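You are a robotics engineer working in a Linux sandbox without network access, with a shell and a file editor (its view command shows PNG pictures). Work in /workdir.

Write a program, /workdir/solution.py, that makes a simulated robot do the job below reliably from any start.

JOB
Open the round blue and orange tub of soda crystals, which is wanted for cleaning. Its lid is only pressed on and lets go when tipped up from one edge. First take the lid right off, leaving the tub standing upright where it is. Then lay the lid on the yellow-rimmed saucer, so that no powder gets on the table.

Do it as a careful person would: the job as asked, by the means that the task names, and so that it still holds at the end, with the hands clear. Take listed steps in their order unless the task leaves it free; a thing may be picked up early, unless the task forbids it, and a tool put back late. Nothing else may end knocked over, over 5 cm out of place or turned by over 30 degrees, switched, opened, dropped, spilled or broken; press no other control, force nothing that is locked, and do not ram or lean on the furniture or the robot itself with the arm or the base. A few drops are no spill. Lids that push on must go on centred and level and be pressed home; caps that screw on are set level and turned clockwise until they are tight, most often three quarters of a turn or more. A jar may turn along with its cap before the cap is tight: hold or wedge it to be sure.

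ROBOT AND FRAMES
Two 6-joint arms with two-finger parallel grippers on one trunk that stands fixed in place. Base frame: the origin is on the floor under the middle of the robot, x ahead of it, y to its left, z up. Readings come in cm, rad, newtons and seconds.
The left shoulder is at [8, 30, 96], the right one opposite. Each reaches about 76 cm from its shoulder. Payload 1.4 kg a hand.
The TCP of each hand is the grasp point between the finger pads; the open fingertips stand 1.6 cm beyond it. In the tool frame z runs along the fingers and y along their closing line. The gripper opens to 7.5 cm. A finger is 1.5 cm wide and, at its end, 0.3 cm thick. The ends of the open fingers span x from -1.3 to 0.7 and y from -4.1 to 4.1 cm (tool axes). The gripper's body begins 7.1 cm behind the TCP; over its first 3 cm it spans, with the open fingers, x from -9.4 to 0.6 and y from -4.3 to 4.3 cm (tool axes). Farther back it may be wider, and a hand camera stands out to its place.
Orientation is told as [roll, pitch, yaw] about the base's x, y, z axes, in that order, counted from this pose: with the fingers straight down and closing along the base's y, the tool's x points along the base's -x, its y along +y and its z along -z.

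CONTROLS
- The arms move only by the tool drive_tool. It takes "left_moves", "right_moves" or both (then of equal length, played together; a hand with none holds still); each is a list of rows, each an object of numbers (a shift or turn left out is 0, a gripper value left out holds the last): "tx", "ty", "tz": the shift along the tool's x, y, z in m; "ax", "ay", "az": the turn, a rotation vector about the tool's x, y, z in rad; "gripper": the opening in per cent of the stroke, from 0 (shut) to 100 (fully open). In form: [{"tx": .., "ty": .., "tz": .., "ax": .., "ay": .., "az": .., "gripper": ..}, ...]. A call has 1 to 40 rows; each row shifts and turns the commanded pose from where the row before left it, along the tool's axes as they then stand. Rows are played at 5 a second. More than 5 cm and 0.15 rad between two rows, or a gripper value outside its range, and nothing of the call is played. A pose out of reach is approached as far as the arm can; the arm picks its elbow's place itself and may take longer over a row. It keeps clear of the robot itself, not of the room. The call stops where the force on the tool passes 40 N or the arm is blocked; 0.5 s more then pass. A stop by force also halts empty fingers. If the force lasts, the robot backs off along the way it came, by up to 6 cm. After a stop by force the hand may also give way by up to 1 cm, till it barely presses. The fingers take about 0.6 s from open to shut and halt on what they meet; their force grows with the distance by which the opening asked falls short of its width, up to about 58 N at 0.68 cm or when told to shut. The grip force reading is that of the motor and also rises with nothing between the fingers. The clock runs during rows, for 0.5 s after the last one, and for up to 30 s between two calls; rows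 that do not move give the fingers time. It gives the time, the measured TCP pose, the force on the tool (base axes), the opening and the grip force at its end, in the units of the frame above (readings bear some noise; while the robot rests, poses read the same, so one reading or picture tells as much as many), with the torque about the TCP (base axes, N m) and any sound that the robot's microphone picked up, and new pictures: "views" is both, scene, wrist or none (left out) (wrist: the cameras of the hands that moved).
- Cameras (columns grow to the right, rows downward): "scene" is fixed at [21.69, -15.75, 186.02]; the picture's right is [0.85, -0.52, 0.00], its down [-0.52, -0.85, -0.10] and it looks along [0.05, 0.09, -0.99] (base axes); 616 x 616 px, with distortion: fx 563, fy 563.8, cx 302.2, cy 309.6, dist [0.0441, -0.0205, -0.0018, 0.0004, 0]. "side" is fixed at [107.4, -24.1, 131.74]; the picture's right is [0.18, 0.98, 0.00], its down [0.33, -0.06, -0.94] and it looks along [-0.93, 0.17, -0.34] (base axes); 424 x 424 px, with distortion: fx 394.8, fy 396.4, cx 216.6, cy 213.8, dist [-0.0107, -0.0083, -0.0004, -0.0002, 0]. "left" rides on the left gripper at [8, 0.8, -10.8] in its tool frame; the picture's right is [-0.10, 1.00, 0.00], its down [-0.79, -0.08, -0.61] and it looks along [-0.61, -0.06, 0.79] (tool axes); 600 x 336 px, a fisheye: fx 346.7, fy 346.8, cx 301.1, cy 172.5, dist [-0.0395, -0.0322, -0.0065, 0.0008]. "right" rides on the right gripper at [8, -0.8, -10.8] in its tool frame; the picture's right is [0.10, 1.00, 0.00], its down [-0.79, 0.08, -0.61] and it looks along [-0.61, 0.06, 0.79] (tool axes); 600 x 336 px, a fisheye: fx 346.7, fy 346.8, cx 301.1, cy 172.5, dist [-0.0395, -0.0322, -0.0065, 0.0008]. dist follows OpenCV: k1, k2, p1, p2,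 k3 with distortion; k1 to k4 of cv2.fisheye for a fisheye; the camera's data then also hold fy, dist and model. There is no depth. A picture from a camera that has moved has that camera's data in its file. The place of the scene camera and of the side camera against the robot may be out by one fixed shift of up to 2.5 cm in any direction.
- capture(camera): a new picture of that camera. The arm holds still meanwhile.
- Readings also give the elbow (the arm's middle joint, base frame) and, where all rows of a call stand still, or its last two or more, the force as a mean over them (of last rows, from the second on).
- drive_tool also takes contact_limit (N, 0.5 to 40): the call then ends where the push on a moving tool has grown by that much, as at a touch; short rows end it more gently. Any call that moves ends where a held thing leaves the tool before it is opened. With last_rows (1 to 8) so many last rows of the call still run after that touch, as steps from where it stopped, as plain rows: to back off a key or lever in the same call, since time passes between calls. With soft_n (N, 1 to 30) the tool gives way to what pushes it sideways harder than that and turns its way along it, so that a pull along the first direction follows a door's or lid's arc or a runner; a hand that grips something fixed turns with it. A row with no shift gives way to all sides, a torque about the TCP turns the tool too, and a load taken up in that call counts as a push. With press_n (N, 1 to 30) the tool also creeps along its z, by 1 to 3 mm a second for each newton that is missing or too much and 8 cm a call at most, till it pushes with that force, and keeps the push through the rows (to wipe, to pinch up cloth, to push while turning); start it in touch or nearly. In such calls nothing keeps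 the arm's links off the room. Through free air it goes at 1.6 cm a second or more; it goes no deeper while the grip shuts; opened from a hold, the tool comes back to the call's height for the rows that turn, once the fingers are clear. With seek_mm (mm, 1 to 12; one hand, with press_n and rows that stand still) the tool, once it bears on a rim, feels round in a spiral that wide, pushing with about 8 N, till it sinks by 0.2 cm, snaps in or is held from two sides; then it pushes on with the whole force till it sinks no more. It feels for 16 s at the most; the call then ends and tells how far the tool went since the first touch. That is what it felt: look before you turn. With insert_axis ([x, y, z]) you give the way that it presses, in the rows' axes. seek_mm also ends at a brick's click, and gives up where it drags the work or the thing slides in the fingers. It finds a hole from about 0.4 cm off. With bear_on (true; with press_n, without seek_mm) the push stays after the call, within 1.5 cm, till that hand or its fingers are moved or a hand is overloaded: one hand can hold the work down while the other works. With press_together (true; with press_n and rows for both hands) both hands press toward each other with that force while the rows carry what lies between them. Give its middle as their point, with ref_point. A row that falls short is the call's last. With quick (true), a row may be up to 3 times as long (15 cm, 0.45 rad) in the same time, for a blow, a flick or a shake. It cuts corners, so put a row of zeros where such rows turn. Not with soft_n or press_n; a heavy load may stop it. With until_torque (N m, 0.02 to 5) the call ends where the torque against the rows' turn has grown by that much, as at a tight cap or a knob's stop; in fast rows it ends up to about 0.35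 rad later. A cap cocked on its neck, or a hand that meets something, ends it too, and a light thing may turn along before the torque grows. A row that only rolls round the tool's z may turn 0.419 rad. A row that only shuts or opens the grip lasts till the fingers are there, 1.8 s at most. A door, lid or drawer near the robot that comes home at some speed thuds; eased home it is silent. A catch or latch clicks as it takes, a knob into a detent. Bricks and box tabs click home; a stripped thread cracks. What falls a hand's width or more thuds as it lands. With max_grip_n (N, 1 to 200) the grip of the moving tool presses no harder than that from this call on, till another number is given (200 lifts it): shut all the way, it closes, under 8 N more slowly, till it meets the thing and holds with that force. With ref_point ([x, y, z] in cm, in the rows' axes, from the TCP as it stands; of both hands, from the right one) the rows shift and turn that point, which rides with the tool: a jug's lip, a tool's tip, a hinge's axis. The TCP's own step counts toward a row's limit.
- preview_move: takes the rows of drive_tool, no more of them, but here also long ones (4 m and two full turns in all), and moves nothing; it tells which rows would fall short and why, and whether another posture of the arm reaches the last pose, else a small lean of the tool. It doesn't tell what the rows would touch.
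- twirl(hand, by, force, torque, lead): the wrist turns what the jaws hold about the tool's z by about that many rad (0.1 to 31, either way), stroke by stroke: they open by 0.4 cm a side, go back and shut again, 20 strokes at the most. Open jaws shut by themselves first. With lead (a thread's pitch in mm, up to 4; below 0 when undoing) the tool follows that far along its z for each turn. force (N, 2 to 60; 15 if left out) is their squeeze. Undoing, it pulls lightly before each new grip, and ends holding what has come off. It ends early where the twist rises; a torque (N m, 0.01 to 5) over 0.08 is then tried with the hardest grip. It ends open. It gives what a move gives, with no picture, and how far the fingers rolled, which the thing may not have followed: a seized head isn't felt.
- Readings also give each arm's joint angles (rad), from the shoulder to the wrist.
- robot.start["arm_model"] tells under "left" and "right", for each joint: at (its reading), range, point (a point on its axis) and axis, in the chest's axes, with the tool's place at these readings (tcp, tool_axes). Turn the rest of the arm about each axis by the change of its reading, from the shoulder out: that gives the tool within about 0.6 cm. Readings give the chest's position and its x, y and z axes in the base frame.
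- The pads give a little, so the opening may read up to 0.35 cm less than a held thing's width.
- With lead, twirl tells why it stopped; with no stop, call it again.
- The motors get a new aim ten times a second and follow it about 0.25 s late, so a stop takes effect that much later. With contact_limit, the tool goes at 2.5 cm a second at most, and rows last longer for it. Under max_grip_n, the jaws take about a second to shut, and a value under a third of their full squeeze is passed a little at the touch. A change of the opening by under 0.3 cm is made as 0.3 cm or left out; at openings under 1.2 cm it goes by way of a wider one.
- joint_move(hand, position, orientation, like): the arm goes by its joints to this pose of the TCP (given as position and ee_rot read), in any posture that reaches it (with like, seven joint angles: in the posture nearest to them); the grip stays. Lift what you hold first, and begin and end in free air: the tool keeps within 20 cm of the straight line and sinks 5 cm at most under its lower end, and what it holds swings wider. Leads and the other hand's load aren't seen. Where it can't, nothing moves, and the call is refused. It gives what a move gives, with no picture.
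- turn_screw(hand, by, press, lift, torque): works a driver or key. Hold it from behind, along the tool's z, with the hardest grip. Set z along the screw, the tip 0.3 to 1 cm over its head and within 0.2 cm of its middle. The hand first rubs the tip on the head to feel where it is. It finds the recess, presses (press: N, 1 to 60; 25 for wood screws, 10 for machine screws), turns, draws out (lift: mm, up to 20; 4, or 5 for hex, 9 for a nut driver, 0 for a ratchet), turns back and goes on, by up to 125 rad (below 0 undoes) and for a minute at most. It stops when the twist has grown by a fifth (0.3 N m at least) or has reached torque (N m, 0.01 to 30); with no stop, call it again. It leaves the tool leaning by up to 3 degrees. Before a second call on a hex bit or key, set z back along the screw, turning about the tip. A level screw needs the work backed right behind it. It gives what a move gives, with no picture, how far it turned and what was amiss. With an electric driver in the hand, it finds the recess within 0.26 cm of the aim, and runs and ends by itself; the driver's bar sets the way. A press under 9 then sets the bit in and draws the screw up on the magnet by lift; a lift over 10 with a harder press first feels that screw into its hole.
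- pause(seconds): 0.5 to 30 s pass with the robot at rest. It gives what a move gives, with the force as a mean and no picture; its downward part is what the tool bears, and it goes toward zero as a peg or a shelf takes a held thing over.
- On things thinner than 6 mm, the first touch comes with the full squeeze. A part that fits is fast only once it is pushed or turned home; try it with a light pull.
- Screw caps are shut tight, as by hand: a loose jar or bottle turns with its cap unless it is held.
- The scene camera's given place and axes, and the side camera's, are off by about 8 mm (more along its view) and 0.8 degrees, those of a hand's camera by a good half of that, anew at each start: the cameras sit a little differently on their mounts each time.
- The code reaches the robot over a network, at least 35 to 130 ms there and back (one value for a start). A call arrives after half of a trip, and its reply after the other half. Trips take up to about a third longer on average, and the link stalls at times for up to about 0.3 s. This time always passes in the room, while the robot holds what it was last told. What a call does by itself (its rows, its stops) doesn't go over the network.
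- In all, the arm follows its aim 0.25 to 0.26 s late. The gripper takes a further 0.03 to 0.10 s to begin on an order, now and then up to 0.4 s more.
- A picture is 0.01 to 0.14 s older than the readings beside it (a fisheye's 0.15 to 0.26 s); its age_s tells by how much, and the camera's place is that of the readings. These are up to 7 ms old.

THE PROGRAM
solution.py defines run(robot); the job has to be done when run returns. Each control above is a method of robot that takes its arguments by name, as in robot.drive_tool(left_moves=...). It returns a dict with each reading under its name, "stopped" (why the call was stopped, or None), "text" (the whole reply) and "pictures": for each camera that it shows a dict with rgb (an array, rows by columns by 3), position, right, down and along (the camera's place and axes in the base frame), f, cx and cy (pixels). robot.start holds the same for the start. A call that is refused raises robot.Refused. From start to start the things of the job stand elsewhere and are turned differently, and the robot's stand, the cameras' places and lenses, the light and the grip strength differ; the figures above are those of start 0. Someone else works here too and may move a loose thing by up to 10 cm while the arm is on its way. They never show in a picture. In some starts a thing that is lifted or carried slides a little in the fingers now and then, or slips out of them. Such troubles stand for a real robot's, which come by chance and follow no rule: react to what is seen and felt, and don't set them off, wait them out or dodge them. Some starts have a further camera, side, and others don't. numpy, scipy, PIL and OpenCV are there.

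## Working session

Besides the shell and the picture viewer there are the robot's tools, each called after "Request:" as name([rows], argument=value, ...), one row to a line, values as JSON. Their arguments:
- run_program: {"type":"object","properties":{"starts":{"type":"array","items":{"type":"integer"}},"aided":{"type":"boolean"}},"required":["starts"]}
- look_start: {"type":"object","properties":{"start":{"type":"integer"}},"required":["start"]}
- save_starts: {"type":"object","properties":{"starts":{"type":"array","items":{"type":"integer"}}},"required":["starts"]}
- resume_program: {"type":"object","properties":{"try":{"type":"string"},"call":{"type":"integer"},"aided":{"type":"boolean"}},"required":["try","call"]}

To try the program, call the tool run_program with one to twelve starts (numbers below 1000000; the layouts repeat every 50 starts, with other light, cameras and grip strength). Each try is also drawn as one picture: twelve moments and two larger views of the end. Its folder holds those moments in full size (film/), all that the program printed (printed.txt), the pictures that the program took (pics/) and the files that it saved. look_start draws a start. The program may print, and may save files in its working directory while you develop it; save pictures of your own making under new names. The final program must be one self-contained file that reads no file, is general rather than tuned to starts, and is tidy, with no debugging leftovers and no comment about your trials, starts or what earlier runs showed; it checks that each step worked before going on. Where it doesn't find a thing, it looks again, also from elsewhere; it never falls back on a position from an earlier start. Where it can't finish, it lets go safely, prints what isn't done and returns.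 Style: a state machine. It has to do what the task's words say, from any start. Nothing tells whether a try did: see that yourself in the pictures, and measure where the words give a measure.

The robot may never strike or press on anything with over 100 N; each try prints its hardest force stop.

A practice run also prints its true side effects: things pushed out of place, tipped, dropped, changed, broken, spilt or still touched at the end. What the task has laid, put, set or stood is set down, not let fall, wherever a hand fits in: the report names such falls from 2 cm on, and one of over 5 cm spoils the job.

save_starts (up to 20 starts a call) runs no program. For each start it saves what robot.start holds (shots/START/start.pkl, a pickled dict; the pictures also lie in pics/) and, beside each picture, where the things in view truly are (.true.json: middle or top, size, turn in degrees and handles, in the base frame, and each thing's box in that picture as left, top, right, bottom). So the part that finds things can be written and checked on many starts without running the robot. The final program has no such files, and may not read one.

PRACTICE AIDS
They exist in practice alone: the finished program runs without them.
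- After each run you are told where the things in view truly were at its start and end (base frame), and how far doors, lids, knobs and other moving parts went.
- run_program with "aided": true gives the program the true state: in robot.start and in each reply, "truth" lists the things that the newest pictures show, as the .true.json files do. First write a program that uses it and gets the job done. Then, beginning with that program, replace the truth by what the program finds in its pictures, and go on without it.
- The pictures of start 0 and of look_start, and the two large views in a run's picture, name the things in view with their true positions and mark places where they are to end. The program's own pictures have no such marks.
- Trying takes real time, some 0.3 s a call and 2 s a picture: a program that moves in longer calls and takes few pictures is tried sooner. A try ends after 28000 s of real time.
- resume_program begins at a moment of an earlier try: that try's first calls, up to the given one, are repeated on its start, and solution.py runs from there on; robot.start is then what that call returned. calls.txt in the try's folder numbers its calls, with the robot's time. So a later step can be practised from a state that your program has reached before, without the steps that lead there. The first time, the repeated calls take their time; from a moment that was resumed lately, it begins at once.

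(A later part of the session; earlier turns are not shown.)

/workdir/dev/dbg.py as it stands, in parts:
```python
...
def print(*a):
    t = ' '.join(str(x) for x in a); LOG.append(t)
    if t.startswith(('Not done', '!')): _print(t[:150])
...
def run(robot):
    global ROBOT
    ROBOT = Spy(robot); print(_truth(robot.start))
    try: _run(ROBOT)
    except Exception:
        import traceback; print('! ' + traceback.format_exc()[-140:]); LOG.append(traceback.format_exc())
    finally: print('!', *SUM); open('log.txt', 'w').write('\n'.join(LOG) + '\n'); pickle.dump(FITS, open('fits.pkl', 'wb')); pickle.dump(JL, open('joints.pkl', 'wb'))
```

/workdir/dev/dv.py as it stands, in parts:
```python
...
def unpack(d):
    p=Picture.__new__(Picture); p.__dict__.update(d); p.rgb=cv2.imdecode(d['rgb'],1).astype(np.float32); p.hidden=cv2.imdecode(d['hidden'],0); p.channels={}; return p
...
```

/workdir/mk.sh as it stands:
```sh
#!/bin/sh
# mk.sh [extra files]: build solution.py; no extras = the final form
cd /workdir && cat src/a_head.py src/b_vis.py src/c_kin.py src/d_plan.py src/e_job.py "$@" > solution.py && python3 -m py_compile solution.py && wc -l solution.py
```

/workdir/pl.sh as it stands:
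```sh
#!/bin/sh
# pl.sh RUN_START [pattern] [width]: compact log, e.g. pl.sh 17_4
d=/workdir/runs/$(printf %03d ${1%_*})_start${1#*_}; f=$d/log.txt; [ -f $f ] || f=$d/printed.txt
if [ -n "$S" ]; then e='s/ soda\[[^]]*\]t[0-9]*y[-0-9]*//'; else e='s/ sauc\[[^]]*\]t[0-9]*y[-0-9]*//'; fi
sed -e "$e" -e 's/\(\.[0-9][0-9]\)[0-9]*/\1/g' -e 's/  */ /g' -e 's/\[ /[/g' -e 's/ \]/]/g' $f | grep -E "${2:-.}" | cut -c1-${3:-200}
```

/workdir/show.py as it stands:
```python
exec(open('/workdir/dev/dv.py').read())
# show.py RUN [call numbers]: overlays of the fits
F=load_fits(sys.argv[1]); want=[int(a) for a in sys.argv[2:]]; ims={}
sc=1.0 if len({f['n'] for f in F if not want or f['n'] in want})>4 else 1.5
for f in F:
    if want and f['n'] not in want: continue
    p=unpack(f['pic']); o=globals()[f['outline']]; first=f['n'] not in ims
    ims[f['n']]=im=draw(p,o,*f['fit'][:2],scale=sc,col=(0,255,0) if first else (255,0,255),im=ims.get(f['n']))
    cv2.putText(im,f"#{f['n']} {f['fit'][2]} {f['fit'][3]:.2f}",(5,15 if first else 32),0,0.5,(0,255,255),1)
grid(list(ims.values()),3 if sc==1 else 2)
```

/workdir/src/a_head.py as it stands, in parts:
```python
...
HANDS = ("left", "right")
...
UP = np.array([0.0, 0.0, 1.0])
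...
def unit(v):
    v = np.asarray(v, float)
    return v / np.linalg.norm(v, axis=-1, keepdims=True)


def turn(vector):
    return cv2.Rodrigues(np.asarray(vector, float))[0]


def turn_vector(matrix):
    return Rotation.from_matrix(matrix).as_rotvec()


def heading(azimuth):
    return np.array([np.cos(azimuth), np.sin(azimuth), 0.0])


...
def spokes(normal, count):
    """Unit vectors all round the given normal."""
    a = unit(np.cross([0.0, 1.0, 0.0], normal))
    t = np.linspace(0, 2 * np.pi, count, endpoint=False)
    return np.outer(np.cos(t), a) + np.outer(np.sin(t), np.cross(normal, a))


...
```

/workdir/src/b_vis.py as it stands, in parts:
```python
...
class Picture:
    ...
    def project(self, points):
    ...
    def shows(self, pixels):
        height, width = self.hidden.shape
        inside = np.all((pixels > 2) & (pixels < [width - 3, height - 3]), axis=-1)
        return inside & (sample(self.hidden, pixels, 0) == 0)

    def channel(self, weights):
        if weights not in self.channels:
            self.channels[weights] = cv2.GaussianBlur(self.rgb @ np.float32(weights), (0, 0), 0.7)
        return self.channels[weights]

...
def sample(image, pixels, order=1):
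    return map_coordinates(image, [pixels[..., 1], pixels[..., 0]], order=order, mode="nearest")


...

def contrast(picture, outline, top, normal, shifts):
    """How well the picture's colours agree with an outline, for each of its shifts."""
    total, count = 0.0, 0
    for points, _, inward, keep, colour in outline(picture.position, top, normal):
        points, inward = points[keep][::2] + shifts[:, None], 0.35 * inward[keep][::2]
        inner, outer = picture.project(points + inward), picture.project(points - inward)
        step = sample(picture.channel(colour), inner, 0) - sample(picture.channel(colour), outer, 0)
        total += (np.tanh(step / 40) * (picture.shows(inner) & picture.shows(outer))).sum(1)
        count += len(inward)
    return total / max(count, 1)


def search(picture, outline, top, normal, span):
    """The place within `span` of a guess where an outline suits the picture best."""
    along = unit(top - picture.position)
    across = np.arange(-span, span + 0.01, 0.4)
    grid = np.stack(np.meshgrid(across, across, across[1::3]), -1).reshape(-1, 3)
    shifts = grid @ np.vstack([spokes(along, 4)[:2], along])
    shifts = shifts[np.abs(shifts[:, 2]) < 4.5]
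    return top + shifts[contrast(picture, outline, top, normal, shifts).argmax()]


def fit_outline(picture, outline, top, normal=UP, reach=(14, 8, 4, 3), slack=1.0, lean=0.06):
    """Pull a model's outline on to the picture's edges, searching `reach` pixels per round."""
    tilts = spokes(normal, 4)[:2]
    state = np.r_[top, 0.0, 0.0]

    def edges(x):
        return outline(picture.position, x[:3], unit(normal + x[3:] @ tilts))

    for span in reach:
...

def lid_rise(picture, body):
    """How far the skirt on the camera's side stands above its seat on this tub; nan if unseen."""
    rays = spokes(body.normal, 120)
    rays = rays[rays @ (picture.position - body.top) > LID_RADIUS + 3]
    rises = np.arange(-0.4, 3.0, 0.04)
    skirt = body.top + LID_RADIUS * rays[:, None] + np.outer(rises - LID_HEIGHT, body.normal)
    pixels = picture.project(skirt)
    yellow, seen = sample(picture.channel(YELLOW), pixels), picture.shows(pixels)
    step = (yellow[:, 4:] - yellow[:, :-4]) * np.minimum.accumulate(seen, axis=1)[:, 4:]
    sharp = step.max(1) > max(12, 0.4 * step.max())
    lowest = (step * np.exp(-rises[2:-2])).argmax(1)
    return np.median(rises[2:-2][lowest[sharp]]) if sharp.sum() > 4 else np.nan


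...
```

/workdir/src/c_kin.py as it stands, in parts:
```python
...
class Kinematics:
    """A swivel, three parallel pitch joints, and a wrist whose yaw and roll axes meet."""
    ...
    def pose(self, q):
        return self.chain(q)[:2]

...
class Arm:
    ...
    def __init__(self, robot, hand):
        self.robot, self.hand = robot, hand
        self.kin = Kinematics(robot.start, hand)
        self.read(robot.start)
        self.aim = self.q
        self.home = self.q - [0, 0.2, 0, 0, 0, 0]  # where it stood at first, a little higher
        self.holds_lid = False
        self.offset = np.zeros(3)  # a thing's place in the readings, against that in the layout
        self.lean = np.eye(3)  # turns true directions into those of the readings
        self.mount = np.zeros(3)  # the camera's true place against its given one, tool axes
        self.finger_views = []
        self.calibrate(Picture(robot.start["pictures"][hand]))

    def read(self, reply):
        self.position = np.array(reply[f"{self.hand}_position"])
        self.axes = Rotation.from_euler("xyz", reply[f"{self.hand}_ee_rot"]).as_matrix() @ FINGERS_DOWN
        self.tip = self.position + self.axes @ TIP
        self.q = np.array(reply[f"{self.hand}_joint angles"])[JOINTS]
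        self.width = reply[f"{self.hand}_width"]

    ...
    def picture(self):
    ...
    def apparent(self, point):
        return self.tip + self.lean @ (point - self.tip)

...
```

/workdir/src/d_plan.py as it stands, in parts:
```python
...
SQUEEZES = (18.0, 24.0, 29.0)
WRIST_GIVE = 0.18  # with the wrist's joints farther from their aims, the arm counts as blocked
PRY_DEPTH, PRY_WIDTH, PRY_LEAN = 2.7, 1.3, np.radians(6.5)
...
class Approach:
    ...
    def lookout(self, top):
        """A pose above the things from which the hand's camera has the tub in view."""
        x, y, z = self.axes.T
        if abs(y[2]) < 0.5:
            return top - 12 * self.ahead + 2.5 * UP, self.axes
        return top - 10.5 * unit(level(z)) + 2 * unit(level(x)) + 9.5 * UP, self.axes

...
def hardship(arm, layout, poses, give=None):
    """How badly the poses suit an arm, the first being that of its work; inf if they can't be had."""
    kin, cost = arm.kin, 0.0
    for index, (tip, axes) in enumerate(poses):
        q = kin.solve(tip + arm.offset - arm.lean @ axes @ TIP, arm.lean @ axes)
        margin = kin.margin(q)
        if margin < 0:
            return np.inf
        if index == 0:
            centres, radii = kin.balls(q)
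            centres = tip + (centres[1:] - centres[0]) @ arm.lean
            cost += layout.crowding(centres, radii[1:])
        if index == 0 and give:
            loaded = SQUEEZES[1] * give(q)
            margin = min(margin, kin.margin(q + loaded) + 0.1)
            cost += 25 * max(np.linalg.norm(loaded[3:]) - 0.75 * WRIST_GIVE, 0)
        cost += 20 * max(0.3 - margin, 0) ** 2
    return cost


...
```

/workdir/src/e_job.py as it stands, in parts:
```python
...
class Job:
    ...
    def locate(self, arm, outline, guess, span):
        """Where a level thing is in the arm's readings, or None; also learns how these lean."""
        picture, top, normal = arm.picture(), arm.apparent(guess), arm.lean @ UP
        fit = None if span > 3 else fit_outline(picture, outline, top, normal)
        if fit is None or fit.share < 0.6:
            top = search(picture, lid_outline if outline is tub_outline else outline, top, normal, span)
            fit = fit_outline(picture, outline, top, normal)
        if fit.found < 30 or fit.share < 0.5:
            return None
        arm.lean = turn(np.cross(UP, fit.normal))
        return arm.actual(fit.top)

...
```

```bash
cd /workdir; grep -h -o "stopped in row.*" runs/0[01]*/printed.txt runs/0[012]*/log.txt | sed 's/row [0-9]*//' | cut -c1-110 | sort | uniq -c; python3 show.py 24_29 4 5 8 11; python3 - <<'E'
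import pickle
for i in range(36):
    s=pickle.load(open(f'/workdir/shots/{i}/start.pkl','rb')); print(i,[round(v) for v in s['left_position']],[round(v) for v in s['right_position']],end=' ; ')
E
```

```text
      7 stopped in  (left hand): the arm was blocked (forearm on something outside); the commanded pose is now the mea
      5 stopped in  (left hand): the arm was blocked (hand on something outside); the commanded pose is now the measur
      2 stopped in  (left hand): the arm was blocked; the commanded pose is now the measured one
      2 stopped in  (left hand): the arm was blocked; the commanded pose is now the measured one []
      1 stopped in  (left hand): the held thing left the tool; the commanded pose is now the measured one 
      1 stopped in  (right hand): the arm was blocked; the commanded pose is now the measured one 
0 [31, 30, 103] [24, -46, 104] ; 1 [31, 30, 103] [25, -47, 103] ; 2 [40, 30, 89] [31, -30, 88] ; 3 [40, 30, 88] [30, -30, 88] ; 4 [31, 30, 103] [24, -46, 103] ; 5 [31, 30, 103] [24, -46, 103] ; 6 [40, 30, 89] [40, -30, 88] ; 7 [31, 30, 89] [31, -30, 88] ; 8 [31, 30, 103] [24, -46, 104] ; 9 [31, 30, 103] [24, -46, 103] ; 10 [31, 30, 103] [24, -46, 103] ; 11 [30, 30, 103] [24, -46, 103] ; 12 [31, 30, 103] [24, -46, 103] ; 13 [31, 30, 89] [31, -30, 88] ; 14 [31, 30, 103] [24, -46, 103] ; 15 [31, 30, 89] [31, -30, 88] ; 16 [31, 30, 89] [31, -30, 88] ; 17 [31, 30, 103] [24, -46, 103] ; 18 [31, 30, 89] [30, -30, 88] ; 19 [31, 30, 103] [24, -46, 103] ; 20 [31, 30, 88] [31, -30, 88] ; 21 [40, 30, 89] [40, -30, 88] ; 22 [31, 30, 89] [31, -30, 88] ; 23 [31, 30, 103] [24, -46, 103] ; 24 [31, 30, 103] [24, -46, 103] ; 25 [31, 30, 103] [24, -46, 103] ; 26 [30, 30, 89] [31, -30, 88] ; 27 [31, 30, 103] [24, -47, 103] ; 28 [31, 30, 103] [24, -46, 103]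 ; 29 [40, 30, 89] [31, -30, 88] ; 30 [31, 30, 103] [24, -46, 103] ; 31 [30, 30, 103] [24, -46, 103] ; 32 [30, 30, 89] [31, -30, 88] ; 33 [31, 30, 103] [24, -46, 103] ; 34 [31, 30, 88] [31, -30, 88] ; 35 [31, 30, 103] [24, -46, 103] ; 
```

View /workdir/v/a.png

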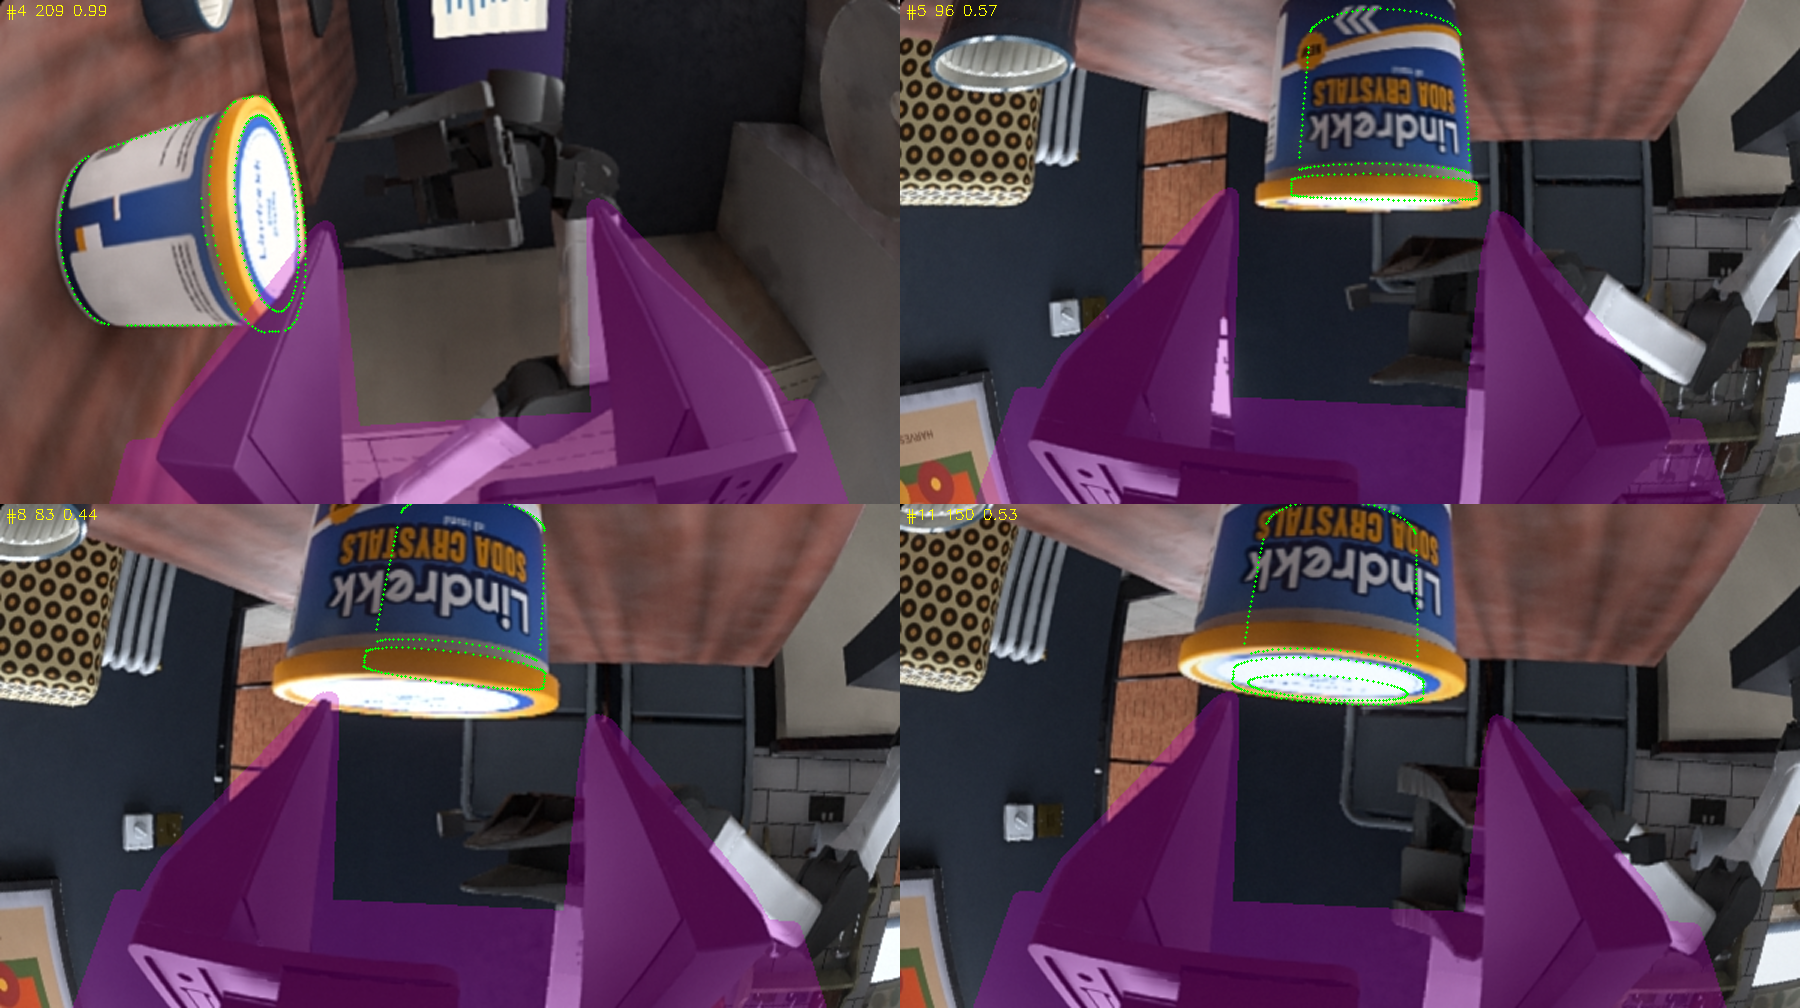

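```bash
cd /workdir; for f in $(grep -l "was blocked;" runs/0[01]*/printed.txt runs/0[012]*/log.txt); do echo == $f; grep -B2 -A1 "was blocked;" $f | sed -e 's/ soda.*//' -e 's/  */ /g' | cut -c1-220; done
```

```text
== runs/008_start7/printed.txt
F 8.0 [ 46.46 -7.21 100.42] [-0.62 0.21 -8.63] 0.83 R [50.93, -11.96, 100.12] [-1.84 -0.58 25.51] None []
 
F 10.0 [ 46.43 -7.19 100.1 ] [-0.5 0.3 -9.65] 0.83 R [51.8, -11.61, 101.6] [-1.82 -0.4 25.5 ] stopped in row 5 (left hand): the arm was blocked; the commanded pose is now the measured one []
 
--
chest axes: [[1.0, 0.0001, 0.0], [-0.0001, 1.0, 0.0], [0.0, 0.0, 1.0]]
stops so far: 1
stopped in row 5 (left hand): the arm was blocked; the commanded pose is now the measured one
== runs/009_start7/printed.txt
F 10.0 [ 46.95 -7.95 100.48] [ -0.8 0.7 -11.3] 0.85 R [51.79, -12.36, 100.11] [-2.1 -0.9 24.8] None []
 
F 12.0 [ 46.88 -8.01 100.1 ] [ 0. 1.3 -0.2] 0.85 R [52.52, -12.12, 101.5] [-0.2 1. 3.4] stopped in row 2 (left hand): the arm was blocked; the commanded pose is now the measured one []
 
--
chest axes: [[1.0, 0.0, 0.0], [0.0, 1.0, 0.0], [0.0, 0.0, 1.0]]
stops so far: 1
stopped in row 2 (left hand): the arm was blocked; the commanded pose is now the measured one
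== runs/010_start7/printed.txt
 
touch t=20.1 r p [ 54.62 -14.71 101.58] err [0.1 0.23 0.88] rerr [ 0.46 -1.01 0.14] F [8.6 2.6 6.8] T [-0.07 0.08 -0.06] w 0.0 gf 40.1 
press t=24.6 r p [ 55.08 -14.45 101.47] err [0. 0. 0.] rerr [0. 0. 0.] F [0.5 0.6 4.1] T [ 0.09 -0.1 -0.04] w 0.0 gf 39.5 stopped in row 20 (right hand): the arm was blocked; the commanded pose is now the measured one 
[0.5 0.6 4.1]
```

```bash
cd /workdir; cat > dev/t21.py <<'E'
exec(open('dev/dv.py').read())
# search robustness on recorded lookout pictures
rng=np.random.default_rng(0); cases=[]
for d in sorted(glob.glob('runs/*/fits.pkl')):
    r=int(d[5:8])
    if r<int(os.environ.get('R0',17)): continue
    seen=set()
    for f in pickle.load(open(d,'rb')):
        if f['outline']!='tub_outline' or f['n'] in seen: continue
        top,n,found,share=f['fit']; eye=f['pic']['position']
        if np.linalg.norm(eye-top)<23.5 or share<.85: continue
        seen.add(f['n']); cases.append((d[5:-9],f['n'],f['pic'],top,n,(eye-top)@n))
low=[c for c in cases if c[5]<6]; high=[c for c in cases if c[5]>=6]
print(len(low),len(high))
exec(open('dev/s21.py').read())
for name,cs in (('low',low[::max(1,len(low)//14)]),('high',high[::max(1,len(high)//12)])):
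    res={k:[] for k in VAR}; T={k:0 for k in VAR}
    for c in cs:
        p=unpack(c[2])
        for k in range(3):
            a=rng.uniform(0,6.3); g=c[3]+heading(a)*rng.uniform(2,7)+UP*rng.uniform(-3,3); n0=unit(c[4]+np.r_[rng.normal(0,.06,2),0])
            for v,fn in VAR.items():
                t0=time.time(); f=fn(p,g,n0); T[v]+=time.time()-t0; res[v].append((np.linalg.norm(f.top-c[3]),f.share,f.found))
    for v in VAR:
        r=np.array(res[v]); ok=r[:,0]<.8
        print(name,v,f'ok {ok.sum()}/{len(ok)} minshare {r[ok,1].min():.2f} false shares',np.sort(r[~ok,1])[::-1][:8],f'{T[v]/len(ok):.2f}s')
E
cat > dev/s21.py <<'E'
def contrast2(picture, outline, top, normal, shifts, power):
    total = 0.0
    for points, _, inward, keep, colour in outline(picture.position, top, normal):
        if not keep.any(): continue
        stride = keep.sum() // 12 + 1
        points, inward = points[keep][::stride] + shifts[:, None], 0.35 * inward[keep][::stride]
        inner, outer = picture.project(points + inward), picture.project(points - inward)
        step = sample(picture.channel(colour), inner, 0) - sample(picture.channel(colour), outer, 0)
        total += (np.tanh(step / 40) * (picture.shows(inner) & picture.shows(outer))).mean(1)*keep.sum()**power
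    return total
def cands(picture, outline, top, normal, span, power, K):
    along = unit(top - picture.position)
    across = np.arange(-span, span + 0.01, 0.4)
    grid = np.stack(np.meshgrid(across, across, across[1::3]), -1).reshape(-1, 3)
    shifts = grid @ np.vstack([spokes(along, 4)[:2], along])
    shifts = shifts[np.abs(shifts[:, 2]) < 4.5]
    sc = contrast2(picture, outline, top, normal, shifts, power)
    for _ in range(K):
        b = shifts[sc.argmax()]; yield top + b
        sc[np.linalg.norm(shifts - b, axis=1) < 2] = -np.inf
def multi(o, power, K):
    def fn(p, g, n):
        best = None
        for t in cands(p, o, g, n, 8., power, K):
            f = fit_outline(p, tub_outline, t, n)
            if best is None or f.share > best.share: best = f
            if best.share > .8: break
        return best
    return fn
VAR = {'old': lambda p, g, n: fit_outline(p, tub_outline, search(p, lid_outline, g, n, 8.), n),
       'lid0x1': multi(lid_outline, 0, 1), 'lid0x4': multi(lid_outline, 0, 4), 'lid.5x4': multi(lid_outline, .5, 4), 'tub.25x4': multi(tub_outline, .25, 4)}
E
time python3 dev/t21.py
```

```text
18 72
low old ok 37/54 minshare 0.57 false shares [0.87 0.83 0.83 0.67 0.53 0.51 0.5  0.35] 0.52s
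low lid0x1 ok 44/54 minshare 0.57 false shares [0.86 0.83 0.83 0.75 0.5  0.48 0.34 0.33] 0.36s
low lid0x4 ok 48/54 minshare 0.61 false shares [0.86 0.83 0.83 0.83 0.65 0.64] 0.43s
low lid.5x4 ok 47/54 minshare 0.85 false shares [0.86 0.83 0.83 0.83 0.69 0.64 0.63] 0.51s
low tub.25x4 ok 49/54 minshare 0.86 false shares [0.87 0.83 0.83 0.83 0.64] 0.57s
high old ok 34/36 minshare 0.90 false shares [0.49 0.37] 0.63s
high lid0x1 ok 34/36 minshare 0.90 false shares [0.5  0.49] 0.35s
high lid0x4 ok 36/36 minshare 0.90 false shares [] 0.37s
high lid.5x4 ok 36/36 minshare 0.90 false shares [] 0.35s
high tub.25x4 ok 36/36 minshare 0.90 false shares [] 0.52s
real	3m29.427s
user	3m22.181s
sys	0m7.267s
```

```bash
cd /workdir; python3 - <<'E'
p='src/b_vis.py'; s=open(p).read()
a=s.index('def contrast('); b=s.index('def fit_outline(')
s=s[:a]+'''def contrast(picture, outline, top, normal, shifts):
    """How well the picture's colours agree with an outline, for each of its shifts."""
    total = np.zeros(len(shifts))
    for points, _, inward, keep, colour in outline(picture.position, top, normal):
        if keep.any():
            some = np.flatnonzero(keep)[::keep.sum() // 12 + 1]
            inner, outer = (picture.project(points[some] + side * inward[some] + shifts[:, None])
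                            for side in (0.35, -0.35))
            step = sample(picture.channel(colour), inner, 0) - sample(picture.channel(colour), outer, 0)
            agreement = np.tanh(step / 40) * (picture.shows(inner) & picture.shows(outer))
            total += agreement.mean(1) * keep.sum() ** 0.25
    return total


def candidates(picture, outline, top, normal, span):
    """The few places within `span` of a guess where an outline suits the picture best."""
    along = unit(top - picture.position)
    across = np.arange(-span, span + 0.01, 0.4)
    grid = np.stack(np.meshgrid(across, across, across[1::3]), -1).reshape(-1, 3)
    shifts = grid @ np.vstack([spokes(along, 4)[:2], along])
    shifts = shifts[np.abs(shifts[:, 2]) < 4.5]
    scores = contrast(picture, outline, top, normal, shifts)
    for _ in range(4):
        shift = shifts[scores.argmax()]
        scores[np.linalg.norm(shifts - shift, axis=1) < 2] = -np.inf
        yield top + shift


'''+s[b:]
s=s.replace('''def lid_rise(''','''def search(picture, outline, top, normal, span):
    """The best fit of an outline within `span` of a guess, or None."""
    fits = [fit_outline(picture, outline, top, normal)] if span < 3 else []
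    places = candidates(picture, outline, top, normal, span)
    while len(fits) < 4 and not any(fit.share > 0.8 and fit.found > 30 for fit in fits):
        fits.append(fit_outline(picture, outline, next(places), normal))
    return max((fit for fit in fits if fit.share > 0.65 and fit.found > 30),
               key=lambda fit: fit.share, default=None)


def lid_rise(''')
open(p,'w').write(s)

p='src/e_job.py'; s=open(p).read()
a=s.index("        picture, top, normal = arm.picture(), arm.apparent(guess)"); b=s.index("        arm.lean = turn(np.cross(UP, fit.normal))")
s=s[:a]+'''        fit = search(arm.picture(), outline, arm.apparent(guess), arm.lean @ UP, span)
        if fit is None:
            return None
'''+s[b:]
open(p,'w').write(s)

p='src/c_kin.py'; s=open(p).read()
s=s.replace("        self.home = self.q - [0, 0.2, 0, 0, 0, 0]  # where it stood at first, a little higher\n","        self.home = np.array([self.q[0], -0.12, 1.52, 1.35, np.pi / 2, 0.0])  # raised and drawn back\n")
open(p,'w').write(s)

p='src/d_plan.py'; s=open(p).read()
s=s.replace("top - 12 * self.ahead + 2.5 * UP","top - 13 * self.ahead + 5 * UP")
s=s.replace("WRIST_GIVE = 0.18  # with the wrist's joints farther from their aims, the arm counts as blocked","WRIST_GIVE = 0.27  # how far the wrist's joints may be from their aims")
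s=s.replace("25 * max(np.linalg.norm(loaded[3:]) - 0.75 * WRIST_GIVE, 0)","15 * max(np.linalg.norm(loaded[3:]) - WRIST_GIVE / 2, 0)")
open(p,'w').write(s)
E
echo 'SQUEEZES = (29.0, 24.0, 29.0)
_st = Job.sight_tub
def sight_tub(s):
    v = _st(s); s.squeezes = s.squeezes[-1:]; return v
Job.sight_tub = sight_tub' > dev/x3.py; ./mk.sh dev/dbg.py dev/x3.py
```

```text
1128 solution.py
```

Request:
run_program(starts=[0,2,4,21,29,6], aided=true)

```text
start 0: the program ran to its end; ended at 97 s after 66 calls; force stops 0; side effects: none; picture: runs/025_start0/film.png
truly, at the start (base frame, cm): soda crystals tub middle [42.8, -0.7, 94.0], turned -33.0 degrees; lid middle [42.8, -0.7, 99.2], turned -33.0 degrees; saucer middle [39.6, 17.7, 89.5], turned 117.0 degrees; monitor power button middle [40.8, -76.6, 103.6], slid to -0.0 (shut 0.0, open 0.2); round stool seat middle [9.0, -51.0, 64.3], turned to -0.0 degrees (shut -1350.0, open 4050.0); ramekin middle [65.0, -31.8, 90.9], turned -90.0 degrees
truly, at the end (base frame, cm): soda crystals tub middle [42.8, -1.5, 94.0], turned -35.0 degrees; lid middle [38.7, 18.6, 90.7], turned -18.0 degrees; saucer middle [39.5, 17.8, 89.5], turned 117.0 degrees; monitor power button middle [40.8, -76.6, 103.6], slid to -0.0 (shut 0.0, open 0.2); ramekin middle [65.0, -31.8, 90.9], turned -90.0 degrees
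truly, parts that move: monitor power button slides from 0 (shut) to 2 (open) mm: -0 at the start, -0 to -0 on the way, -0 at the end; round stool seat turns from -1350 (shut) to 4050 (open) degrees: -0 at the start, -0 to -0 on the way, -0 at the end
! Q29+

start 2: the program ran to its end; ended at 4 s after 2 calls; force stops 0; side effects: none; picture: runs/025_start2/film.png
truly, at the start (base frame, cm): soda crystals tub middle [67.5, -23.2, 94.0], turned -27.0 degrees; lid middle [67.5, -23.2, 99.2], turned -27.0 degrees; saucer middle [58.6, -0.1, 89.5], turned 140.0 degrees; round stool seat middle [14.0, -61.0, 64.3], turned to -0.0 degrees (shut -1350.0, open 4050.0)
truly, at the end (base frame, cm): soda crystals tub middle [67.5, -23.2, 94.0], turned -27.0 degrees; lid middle [67.5, -23.2, 99.2], turned -27.0 degrees; saucer middle [58.6, -0.1, 89.5], turned 140.0 degrees
truly, parts that move: round stool seat turns from -1350 (shut) to 4050 (open) degrees: -0 at the start, -0 to -0 on the way, -0 at the end
Not done: the hands cannot get at the tub from two sides
!

start 4: the program ran to its end; ended at 91 s after 63 calls; force stops 0; side effects: none; picture: runs/025_start4/film.png
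truly, at the start (base frame, cm): soda crystals tub middle [36.4, -20.1, 94.0], turned 156.0 degrees; lid middle [36.4, -20.1, 99.2], turned 156.0 degrees; saucer middle [44.0, -3.9, 89.5], turned -93.0 degrees; ramekin middle [53.8, -42.0, 90.9], turned -90.0 degrees; monitor power button middle [40.8, -81.6, 103.6], slid to -0.0 (shut 0.0, open 0.2); round stool seat middle [9.0, -56.0, 64.3], turned to -0.0 degrees (shut -1350.0, open 4050.0)
truly, at the end (base frame, cm): soda crystals tub middle [36.1, -21.1, 94.0], turned 156.0 degrees; lid middle [43.4, -3.0, 90.7], turned 176.0 degrees; saucer middle [44.0, -3.9, 89.5], turned -93.0 degrees; ramekin middle [53.8, -42.0, 90.9], turned -90.0 degrees; monitor power button middle [40.8, -81.6, 103.6], slid to -0.0 (shut 0.0, open 0.2)
truly, parts that move: monitor power button slides from 0 (shut) to 2 (open) mm: -0 at the start, -0 to -0 on the way, -0 at the end; round stool seat turns from -1350 (shut) to 4050 (open) degrees: -0 at the start, -0 to -0 on the way, -0 at the end
! Q29+

start 21: the program ran to its end; ended at 4 s after 2 calls; force stops 0; side effects: none; picture: runs/025_start21/film.png
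truly, at the start (base frame, cm): soda crystals tub middle [72.1, -10.9, 94.0], turned -17.0 degrees; lid middle [72.1, -10.9, 99.2], turned -17.0 degrees; saucer middle [54.4, -0.5, 89.5], turned -26.0 degrees; ramekin middle [80.0, -40.4, 90.9], turned -90.0 degrees; round stool seat middle [24.0, -61.0, 64.3], turned to -0.0 degrees (shut -1350.0, open 4050.0)
truly, at the end (base frame, cm): soda crystals tub middle [72.1, -10.9, 94.0], turned -17.0 degrees; lid middle [72.1, -10.9, 99.2], turned -17.0 degrees; saucer middle [54.4, -0.5, 89.5], turned -26.0 degrees
truly, parts that move: round stool seat turns from -1350 (shut) to 4050 (open) degrees: -0 at the start, -0 to -0 on the way, -0 at the end
Not done: the hands cannot get at the tub from two sides
!

start 29: the program ran to its end; ended at 157 s after 92 calls; force stops 0; side effects: none; picture: runs/025_start29/film.png
truly, at the start (base frame, cm): soda crystals tub middle [57.7, -20.5, 94.0], turned -35.0 degrees; lid middle [57.7, -20.5, 99.2], turned -35.0 degrees; saucer middle [68.7, 8.8, 89.5], turned -167.0 degrees; ramekin middle [70.0, -35.7, 90.9], turned -90.0 degrees; round stool seat middle [14.0, -61.0, 64.3], turned to -0.0 degrees (shut -1350.0, open 4050.0)
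truly, at the end (base frame, cm): soda crystals tub middle [57.9, -20.8, 94.0], turned -37.0 degrees; lid middle [57.9, -20.8, 99.2], turned -37.0 degrees; saucer middle [68.7, 8.8, 89.5], turned -167.0 degrees; ramekin middle [70.0, -35.7, 90.9], turned -90.0 degrees
truly, parts that move: round stool seat turns from -1350 (shut) to 4050 (open) degrees: -0 at the start, -0 to -0 on the way, -0 at the end
Not done: the left arm does not reach
Not done: stopped in row 3 (left hand): the arm was blocked (hand on something outside); the commanded pose is now the measured one
Not done: stopped in row 5 (left hand): the arm was blocked (hand on something outside); the commanded pose is now the measured one
Not done: the left arm does not reach
!

start 6: the program ran to its end; ended at 160 s after 100 calls; force stops 0; side effects: none; picture: runs/025_start6/film.png
truly, at the start (base frame, cm): soda crystals tub middle [67.5, 12.7, 94.0], turned 80.0 degrees; lid middle [67.5, 12.7, 99.2], turned 80.0 degrees; saucer middle [67.7, -16.4, 89.5], turned 178.0 degrees; patterned cushion middle [45.0, 51.8, 81.5]; backed stool seat middle [51.6, 45.3, 68.7], turned to -0.0 degrees (shut -1350.0, open 4050.0)
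truly, at the end (base frame, cm): soda crystals tub middle [69.3, 13.9, 94.0], turned 80.0 degrees; lid middle [69.3, 13.9, 99.2], turned 80.0 degrees; saucer middle [67.7, -16.4, 89.5], turned 178.0 degrees; ramekin middle [87.0, 30.4, 90.9], turned 45.0 degrees; backed stool seat middle [51.6, 45.3, 68.7], turned to -0.0 degrees (shut -1350.0, open 4050.0); patterned cushion middle [45.0, 51.8, 81.5]
truly, parts that move: backed stool seat turns from -1350 (shut) to 4050 (open) degrees: -0 at the start, -0 to -0 on the way, -0 at the end
Not done: stopped in row 2 (left hand): the arm was blocked (hand on something outside); the commanded pose is now the measured one
Not done: stopped in row 5 (right hand): the arm was blocked (hand on something outside); the commanded pose is now the measured one
Not done: the tub slides between the hands
Not done: stopped in row 5 (left hand): the arm was blocked (hand on something outside); the commanded pose is now the measured one
!
```

```bash
cd /workdir; for r in 25_29 25_6; do echo == $r; ./pl.sh $r . 250 | grep -B3 -E 'Not done|SQUEEZE' | grep -v 'STOP' | sed 's/ lid\[.*//; s/the commanded.*//'| cut -c1-200;  ./pl.sh $r PLAN 200; done; ./pl.sh 25_2 ; ./pl.sh 25_21 discs
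```

```text
== 25_29
 fit tub [60.09 -23.64 101.24] d[2.75 -3.02 0.75] n[-0.1 1.62] 56 0.44
 fit tub [57.52 -20.31 102.79] d[-0.32 0.18 -0.03] n[-1.37 2.45] 103 0.97
 locate [57.62 -20.48 102.55]
Not done: the left arm does not reach
--
 #33 t66 | l [57.81 -15.6 98.31] e[8.35 7.27 1.36] w1.27 F[1 20 1] m0.31 | r [56.09 -22.83 95.77] e[4.04 -8.48 2.46] w7.50 F[-4 -20 8] m0.46 soda[57.8,-20.5,94.0]t0y-36
 #34 t67 | l [58.65 -14.96 98.47] e[-0.04 -0.05 0.03] w1.33 F[-5 6 1] m0.31 | r [56.36 -23.92 95.59] e[-0.02 -0.05 -0.06] w7.50 F[2 -3 1] m0.50 soda[58.0,-20.6,94.0]t0y-37
Not done: stopped in row 3 (left hand): the arm was blocked (hand on something outside); 
--
 #66 t114 | l [59.93 -16.7 97.62] e[6.09 5.02 -0.31] w1.33 F[12 8 -1] m0.19 | r [55.11 -22.62 96.13] e[-0.11 -3.24 0.38] w7.50 F[-6 -11 3] m0.62 soda[58.0,-20.6,94.0]t0y-38
 #67 t116 | l [60.63 -16.46 97.5] e[0.01 -0.01 -0.09] w1.33 F[-5 4 1] m0.23 | r [54.94 -23.14 95.39] e[-0. -0.02 -0.02] w7.50 F[-1 -2 1] m0.65 soda[57.9,-20.8,94.0]t0y-37
Not done: stopped in row 5 (left hand): the arm was blocked (hand on something outside); 
--
 #89 t153 | r [56.46 -26.27 98.52] e[0.44 0.5 -0.22] w1.29 F[1 0 -1] m0.31 | l [55.31 -16.76 96.5] e[-0.89 -0.25 0.9] w7.46 F[1 0 2] m0.14 soda[57.9,-20.8,94.0]t0y-37
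 #90 t154 | r [56.45 -26.39 98.44] e[0.44 0.53 -0.29] w1.27 F[2 0 -3] m0.31 | l [55.35 -16.74 96.45] e[-0.89 -0.26 0.78] w7.46 F[-1 2 1] m0.11 soda[57.9,-20.8,94.0]t0y-37
 #91 t155 | l [55.54 -16.89 96.66] e[-0.91 -0.25 0.72] w7.46 F[-6 6 -1] m0.10 soda[57.9,-20.8,94.0]t0y-37
Not done: the left arm does not reach
 PLAN [58.67 -21.56 98.4] [70.02 8.7 89.2] left in -110 hd -90 dip -6 s0.99 off[0. 0. 0.] | right in 60 hd 60 dip 36 s0.00 off[0. 0. 0.] [np.float64(1.1), np.float64(0.3)]
 PLAN [58.67 -21.56 98.4] [70.02 8.7 89.2] left in -110 hd -80 dip -2 s-0.98 off[-2.31 0.88 1.57] | right in 60 hd 60 dip 36 s0.00 off[-0.78 1.56 1.28] [np.float64(0.6), np.float64(0.3)]
 PLAN [58.67 -21.56 98.4] [70.02 8.7 89.2] left in -95 hd -65 dip -6 s-0.99 off[0. 0. 4.15] | right in 55 hd 55 dip 36 s0.00 off[0. 0. 1.52] [np.float64(0.2), np.float64(1.4)]
 PLAN [58.67 -21.56 98.4] [70.02 8.7 89.2] left in -95 hd -65 dip -6 s-0.99 off[-1.43 0.98 1.92] | right in 65 hd 65 dip 36 s0.00 off[-0.57 1.54 1.43] [np.float64(0.3), np.float64(1.4)]
 PLAN [58.91 -21.56 98.4] [70.02 8.7 89.2] left in -118 hd -88 dip -6 s0.99 off[0. 0. 2.26] | right in 42 hd 42 dip 36 s0.00 off[0. 0. 1.93] [np.float64(1.5), np.float64(0.5)]
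 PLAN [58.91 -21.56 98.4] [70.02 8.7 89.2] left in -125 hd -95 dip -2 s0.98 off[-2.36 0.76 1.59] | right in 45 hd 45 dip 36 s0.00 off[-0.49 1.23 1.9] [np.float64(2.8), np.float64(0.1)]
 PLAN [58.91 -21.8 98.4] [70.02 8.7 89.2] left in -110 hd -90 dip -6 s0.99 off[0. 0. 2.1] | right in 40 hd 40 dip 36 s0.00 off[0. 0. 2.33] [np.float64(1.2), np.float64(1.1)]
 PLAN [58.91 -21.8 98.4] [70.02 8.7 89.2] right in 78 hd 48 dip 3 s-0.96 off[-0.56 1.17 1.97] | left in -72 hd -72 dip 28 s0.00 off[-2.37 0.81 1.5] [np.float64(2.3), np.float64(0.9)]
== 25_6
 #19 t34 | r [69.42 8.5 96.75] e[8.05 -9.3 0.88] w1.25 F[0 -18 1] m0.23 | l [64.96 14.91 95.15] e[4.03 8.74 2.95] w7.50 F[-1 15 8] m0.54 soda[67.8,12.9,94.0]t0y81
 #20 t35 | r [70.22 7.98 96.62] e[0.02 -0.04 0.02] w1.27 F[-4 -2 1] m0.22 | l [65.15 15.85 94.86] e[-0.01 -0. 0.01] w7.50 F[-2 1 0] m0.55 soda[68.0,13.1,94.0]t0y80
Not done: stopped in row 2 (left hand): the arm was blocked (hand on something outside); 
--
 #45 t74 | r [69.68 8.48 96.65] e[5.05 -7.01 0.77] w1.30 F[1 -12 -2] m0.48 | l [65.58 15.39 95.66] e[2.66 6.18 2.44] w7.50 F[-9 13 3] m0.49 soda[68.4,13.2,94.0]t0y80
 #46 t76 | r [70.23 8.09 96.61] e[-0.01 0.04 -0.04] w1.30 F[1 1 0] m0.49 | l [65.96 16.12 95.58] e[-0.01 -0.02 0.01] w7.50 F[1 2 1] m0.50 soda[68.6,13.3,94.0]t0y78
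Not done: stopped in row 5 (right hand): the arm was blocked (hand on something outside); 
--
 #72 t116 | r [70.61 8.46 96.45] e[2.49 -3.95 0.59] w1.32 F[2 -8 0] m0.37 | l [66.18 15.88 95.34] e[1.11 3.29 1.07] w7.50 F[4 6 3] m0.40 soda[69.0,13.4,94.0]t0y79
 #73 t118 | r [70.4 8.83 96.51] e[5.19 -7.03 0.7] w1.32 F[-6 -15 2] m0.38 | l [65.99 15.61 93.82] e[2.34 6.09 0.74] w7.50 F[-11 11 -1] m0.41 soda[68.9,13.5,94.0]t0y79
 #74 t119 | r [71.07 8.34 96.43] e[0.23 -0.39 0.53] w1.33 F[-2 -3 1] m0.34 | l [66.05 16.17 94.16] e[-0.22 0.39 -1.3] w7.50 F[-1 2 -2] m0.39 soda[69.0,13.5,94.0]t0y81
Not done: the tub slides between the hands
--
 #98 t157 | r [70.78 9. 96.39] e[5.34 -7.2 0.48] w1.24 F[0 -13 1] m0.31 | l [66.39 15.8 94.06] e[2.34 6.15 0.91] w7.50 F[-5 11 2] m0.37 soda[69.3,13.7,94.0]t0y81
 #99 t158 | r [71.16 8.67 96.37] e[0.02 -0.03 0.11] w1.24 F[-1 0 0] m0.33 | l [66.69 16.5 93.55] e[-0.05 0.01 0.03] w7.50 F[2 0 0] m0.37 soda[69.4,13.9,94.0]t0y80
Not done: stopped in row 5 (left hand): the arm was blocked (hand on something outside); 
 PLAN [68.46 12.57 101.32] [68.03 -16.84 92.12] right in 100 hd 80 dip -3 s-0.98 off[0. 0. 0.] | left in -50 hd -50 dip 36 s0.00 off[0. 0. 0.] [np.float64(1.1), np.float64(1.0)]
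 PLAN [68.46 12.57 101.32] [68.03 -16.84 92.12] right in 100 hd 80 dip -3 s-0.98 off[-0.26 0.69 -2.33] | left in -50 hd -50 dip 36 s0.00 off[-0.56 -0.29 -1.74] [np.float64(1.0), np.float64(1.0)]
 PLAN [68.93 12.8 101.32] [68.03 -16.84 92.12] right in 100 hd 70 dip -6 s-0.99 off[0. 0. -1.92] | left in -50 hd -50 dip 36 s0.00 off[0. 0. -1.43] [np.float64(1.4), np.float64(1.0)]
 PLAN [68.93 12.8 101.32] [68.03 -16.84 92.12] right in 100 hd 70 dip -6 s-0.99 off[-0.18 0.89 -2.37] | left in -50 hd -50 dip 36 s0.00 off[-0.51 -0.17 -1.7] [np.float64(1.4), np.float64(1.0)]
 PLAN [69.62 13.03 101.32] [68.03 -16.84 92.12] right in 100 hd 70 dip -6 s-0.99 off[0. 0. -2.04] | left in -50 hd -50 dip 36 s0.00 off[0. 0. -1.38] [np.float64(1.4), np.float64(1.0)]
 PLAN [69.62 13.03 101.32] [68.03 -16.84 92.12] right in 100 hd 70 dip -6 s-0.99 off[-0.24 0.88 -2.45] | left in -50 hd -50 dip 36 s0.00 off[-0.55 -0.22 -1.69] [np.float64(1.4), np.float64(1.0)]
 PLAN [69.85 13.26 101.32] [68.03 -16.84 92.12] right in 100 hd 70 dip -6 s-0.99 off[0. 0. -2.04] | left in -50 hd -50 dip 36 s0.00 off[0. 0. -1.38] [np.float64(1.4), np.float64(1.1)]
 PLAN [69.85 13.26 101.32] [68.03 -16.84 92.12] right in 100 hd 70 dip -6 s-0.99 off[-0.1 0.86 -2.39] | left in -50 hd -50 dip 36 s0.00 off[-0.43 -0.18 -1.67] [np.float64(1.4), np.float64(1.0)]
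soda[67.5,-23.2,94.0]t0y-27 lid[67.5,-23.2,99.2]t0y-27
survey
 #1 t4 | l [33.84 29.95 106.99] e[0.05 0.09 -0.03] w7.51 F[2 0 3] m0.18 | r [33.41 -29.92 106.97] e[-0.38 -0.04 -0.05] w7.51 F[-1 0 -3] m0.18 soda[67.5,-23.2,94.0]t0y-27 lid[67.5,-23.2,99.2]t0y-27
 #2 cap scene soda[67.5,-23.2,94.0]t0y-27 lid[67.5,-23.2,99.2]t0y-27
 discs [(array([60.5, 0.5]), 6.88, 1.33, 4), (array([68.2, -25.2]), 6.25, 1.31, 68)]
sight_tub
Not done: the hands cannot get at the tub from two sides
!
 discs [(array([76.2, -13.2]), 6.25, 1.46, 40), (array([53.8, -0.8]), 6.75, 1.36, 5)]
```

```bash
cd /workdir; ./pl.sh 25_29 . 250 | head -32 | sed 's/ lid\[.*//' | grep -v ' cap ' | tail -19 | cut -c1-170; cat > dev/t22.py <<'E'
exec(open('dev/dv.py').read())
import re
for d in sorted(glob.glob('runs/02[3-9]*/joints.pkl')+glob.glob('runs/0[3-9]*/joints.pkl')):
    st=int(d.split('start')[1].split('/')[0]); s=pickle.load(open(f'shots/{st%50}/start.pkl','rb')); K={h:Kinematics(s,h) for h in HANDS}
    log=open(d.replace('joints.pkl','log.txt')).read(); J=pickle.load(open(d,'rb'))
    def e(k,a,q):
        (p,R),(p2,R2)=k.pose(a),k.pose(q); return f"{(a-q).round(2)} pos {np.linalg.norm(p-p2):.1f} rot {np.linalg.norm(turn_vector(R@R2.T)):.2f}"
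    for n,row,h,why in re.findall(r'#(\d+) STOP stopped in row (\d+) \((\w+) hand\): the arm was blocked ?(\(\w+)?',log):
        for j in J:
            if j['n']==int(n) and j['hand']==h: print(d[5:-11],n,'row',row,h,why,'from',e(K[h],j['aim0'],j['q0']),'to',e(K[h],j['path'][-1],j['q0']))
    ok=max(J,key=lambda j:np.linalg.norm(K[j['hand']].pose(j['aim'])[0]-K[j['hand']].pose(j['q'])[0])); print('    max ok',d[5:-11],e(K[ok['hand']],ok['aim'],ok['q']))
E
python3 dev/t22.py
```

```text
 fit tub [56.17 -20.83 100.27] d[-0.08 -0.02 -0.29] n[1.35 1.08] 205 0.99
 locate [56.36 -20.68 99.97]
 fit tub [58.15 -20.17 99.55] d[-0.45 0.09 -0.2] n[-3.76 2.39] 223 0.87
 locate [57.89 -20.01 99.68]
 PLAN [58.67 -21.56 98.4] [70.02 8.7 89.2] left in -110 hd -80 dip -2 s-0.98 off[-2.31 0.88 1.57] | right in 60 hd 60 dip 36 s0.00 off[-0.78 1.56 1.28] [np.float64(0.6), 
 #6 t23 | l [52.64 -10.44 109.58] e[0.07 0.24 0.1] w1.33 F[4 -1 -1] m0.23 | r [51.56 -31.54 104.38] e[0.18 -0.28 -0.31] w7.50 F[1 -1 1] m0.35 soda[57.7,-20.5,94.0]t0y-35
 fit tub [57.12 -20.91 100.41] d[-0.15 0.31 0.16] n[1.14 1.48] 262 0.98
 locate [57.31 -20.67 100.23]
 fit tub [58.16 -20.11 99.86] d[-0.56 -0.6 0.01] n[-3.81 2.46] 224 0.90
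 locate [57.86 -19.92 99.93]
 #9 t28 | l [60.61 -13.05 98.54] e[-0.12 -0.13 1.65] w1.33 F[-13 5 3] m0.03 | r [54.33 -25.73 95.98] e[-0. -0.15 0.8] w7.50 F[0 -1 2] m0.48 soda[57.7,-20.5,94.0]t0y-35
clamp
 fit tub [60.09 -23.64 101.24] d[2.75 -3.02 0.75] n[-0.1 1.62] 56 0.44
 fit tub [57.52 -20.31 102.79] d[-0.32 0.18 -0.03] n[-1.37 2.45] 103 0.97
 locate [57.62 -20.48 102.55]
Not done: the left arm does not reach
recover
 #11 t30 | l [60.2 -10.02 98.3] e[0.14 -0.15 -0.58] w1.33 F[12 -5 -2] m0.20 | r [52.6 -28.35 95.75] e[0.19 -0.12 -0.43] w7.50 F[4 0 0] m0.46 soda[57.7,-20.5,94.0]t0y-35
survey
    max ok 023_start0 [ 0.1  -0.02 -0.03 -0.03 -0.2  -0.01] pos 7.9 rot 0.31
    max ok 023_start7 [ 0.11 -0.01 -0.01  0.03 -0.06 -0.01] pos 7.1 rot 0.17
    max ok 024_start0 [ 0.08  0.05  0.03  0.2  -0.16  0.04] pos 9.9 rot 0.40
024_start29 84 row 4 left (forearm from [ 0.1   0.08  0.03  0.1  -0.05  0.03] pos 11.2 rot 0.28 to [ 0.1   0.1   0.04  0.14 -0.06  0.04] pos 13.6 rot 0.36
024_start29 127 row 4 left (forearm from [ 0.11  0.08  0.03  0.08 -0.04 -0.  ] pos 11.3 rot 0.24 to [ 0.11  0.11  0.04  0.11 -0.05  0.  ] pos 13.6 rot 0.31
024_start29 152 row 3 left (forearm from [ 0.07  0.08  0.04  0.03 -0.01 -0.01] pos 8.7 rot 0.16 to [ 0.1   0.08  0.04  0.05 -0.03 -0.01] pos 10.6 rot 0.20
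    max ok 024_start29 [ 0.11  0.08  0.03  0.08 -0.04 -0.  ] pos 11.3 rot 0.24
    max ok 025_start0 [ 0.14 -0.   -0.01  0.02 -0.26  0.02] pos 10.1 rot 0.40
    max ok 025_start2 [ 0.    0.01 -0.01 -0.01 -0.    0.  ] pos 0.3 rot 0.01
    max ok 025_start21 [ 0.   -0.02  0.03 -0.02  0.    0.01] pos 0.4 rot 0.01
025_start29 34 row 3 left (hand from [ 0.15  0.02 -0.02  0.04 -0.08 -0.01] pos 11.1 rot 0.23 to [ 0.19  0.02 -0.02  0.05 -0.1  -0.01] pos 14.0 rot 0.29
025_start29 67 row 5 left (hand from [ 0.1  -0.01  0.01  0.   -0.08  0.  ] pos 7.9 rot 0.18 to [ 0.15 -0.01  0.01  0.   -0.13  0.01] pos 12.0 rot 0.28
    max ok 025_start29 [ 0.15  0.02 -0.02  0.04 -0.08 -0.01] pos 11.1 rot 0.23
    max ok 025_start4 [ 0.16  0.   -0.01  0.04 -0.1  -0.01] pos 10.1 rot 0.26
025_start6 20 row 2 left (hand from [ 0.12  0.05  0.02  0.   -0.17  0.01] pos 10.1 rot 0.27 to [ 0.16  0.07  0.03  0.   -0.22  0.02] pos 13.4 rot 0.36
025_start6 46 row 5 right (hand from [ 0.1   0.02 -0.03  0.03 -0.08 -0.01] pos 8.7 rot 0.18 to [ 0.15  0.02 -0.03  0.03 -0.13 -0.  ] pos 13.1 rot 0.28
025_start6 99 row 5 left (hand from [ 0.08  0.02  0.    0.01 -0.11  0.01] pos 6.7 rot 0.18 to [ 0.12  0.04  0.01  0.01 -0.16  0.01] pos 10.2 rot 0.27
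    max ok 025_start6 [ 0.15  0.01 -0.02  0.04 -0.13  0.01] pos 12.4 rot 0.28
```

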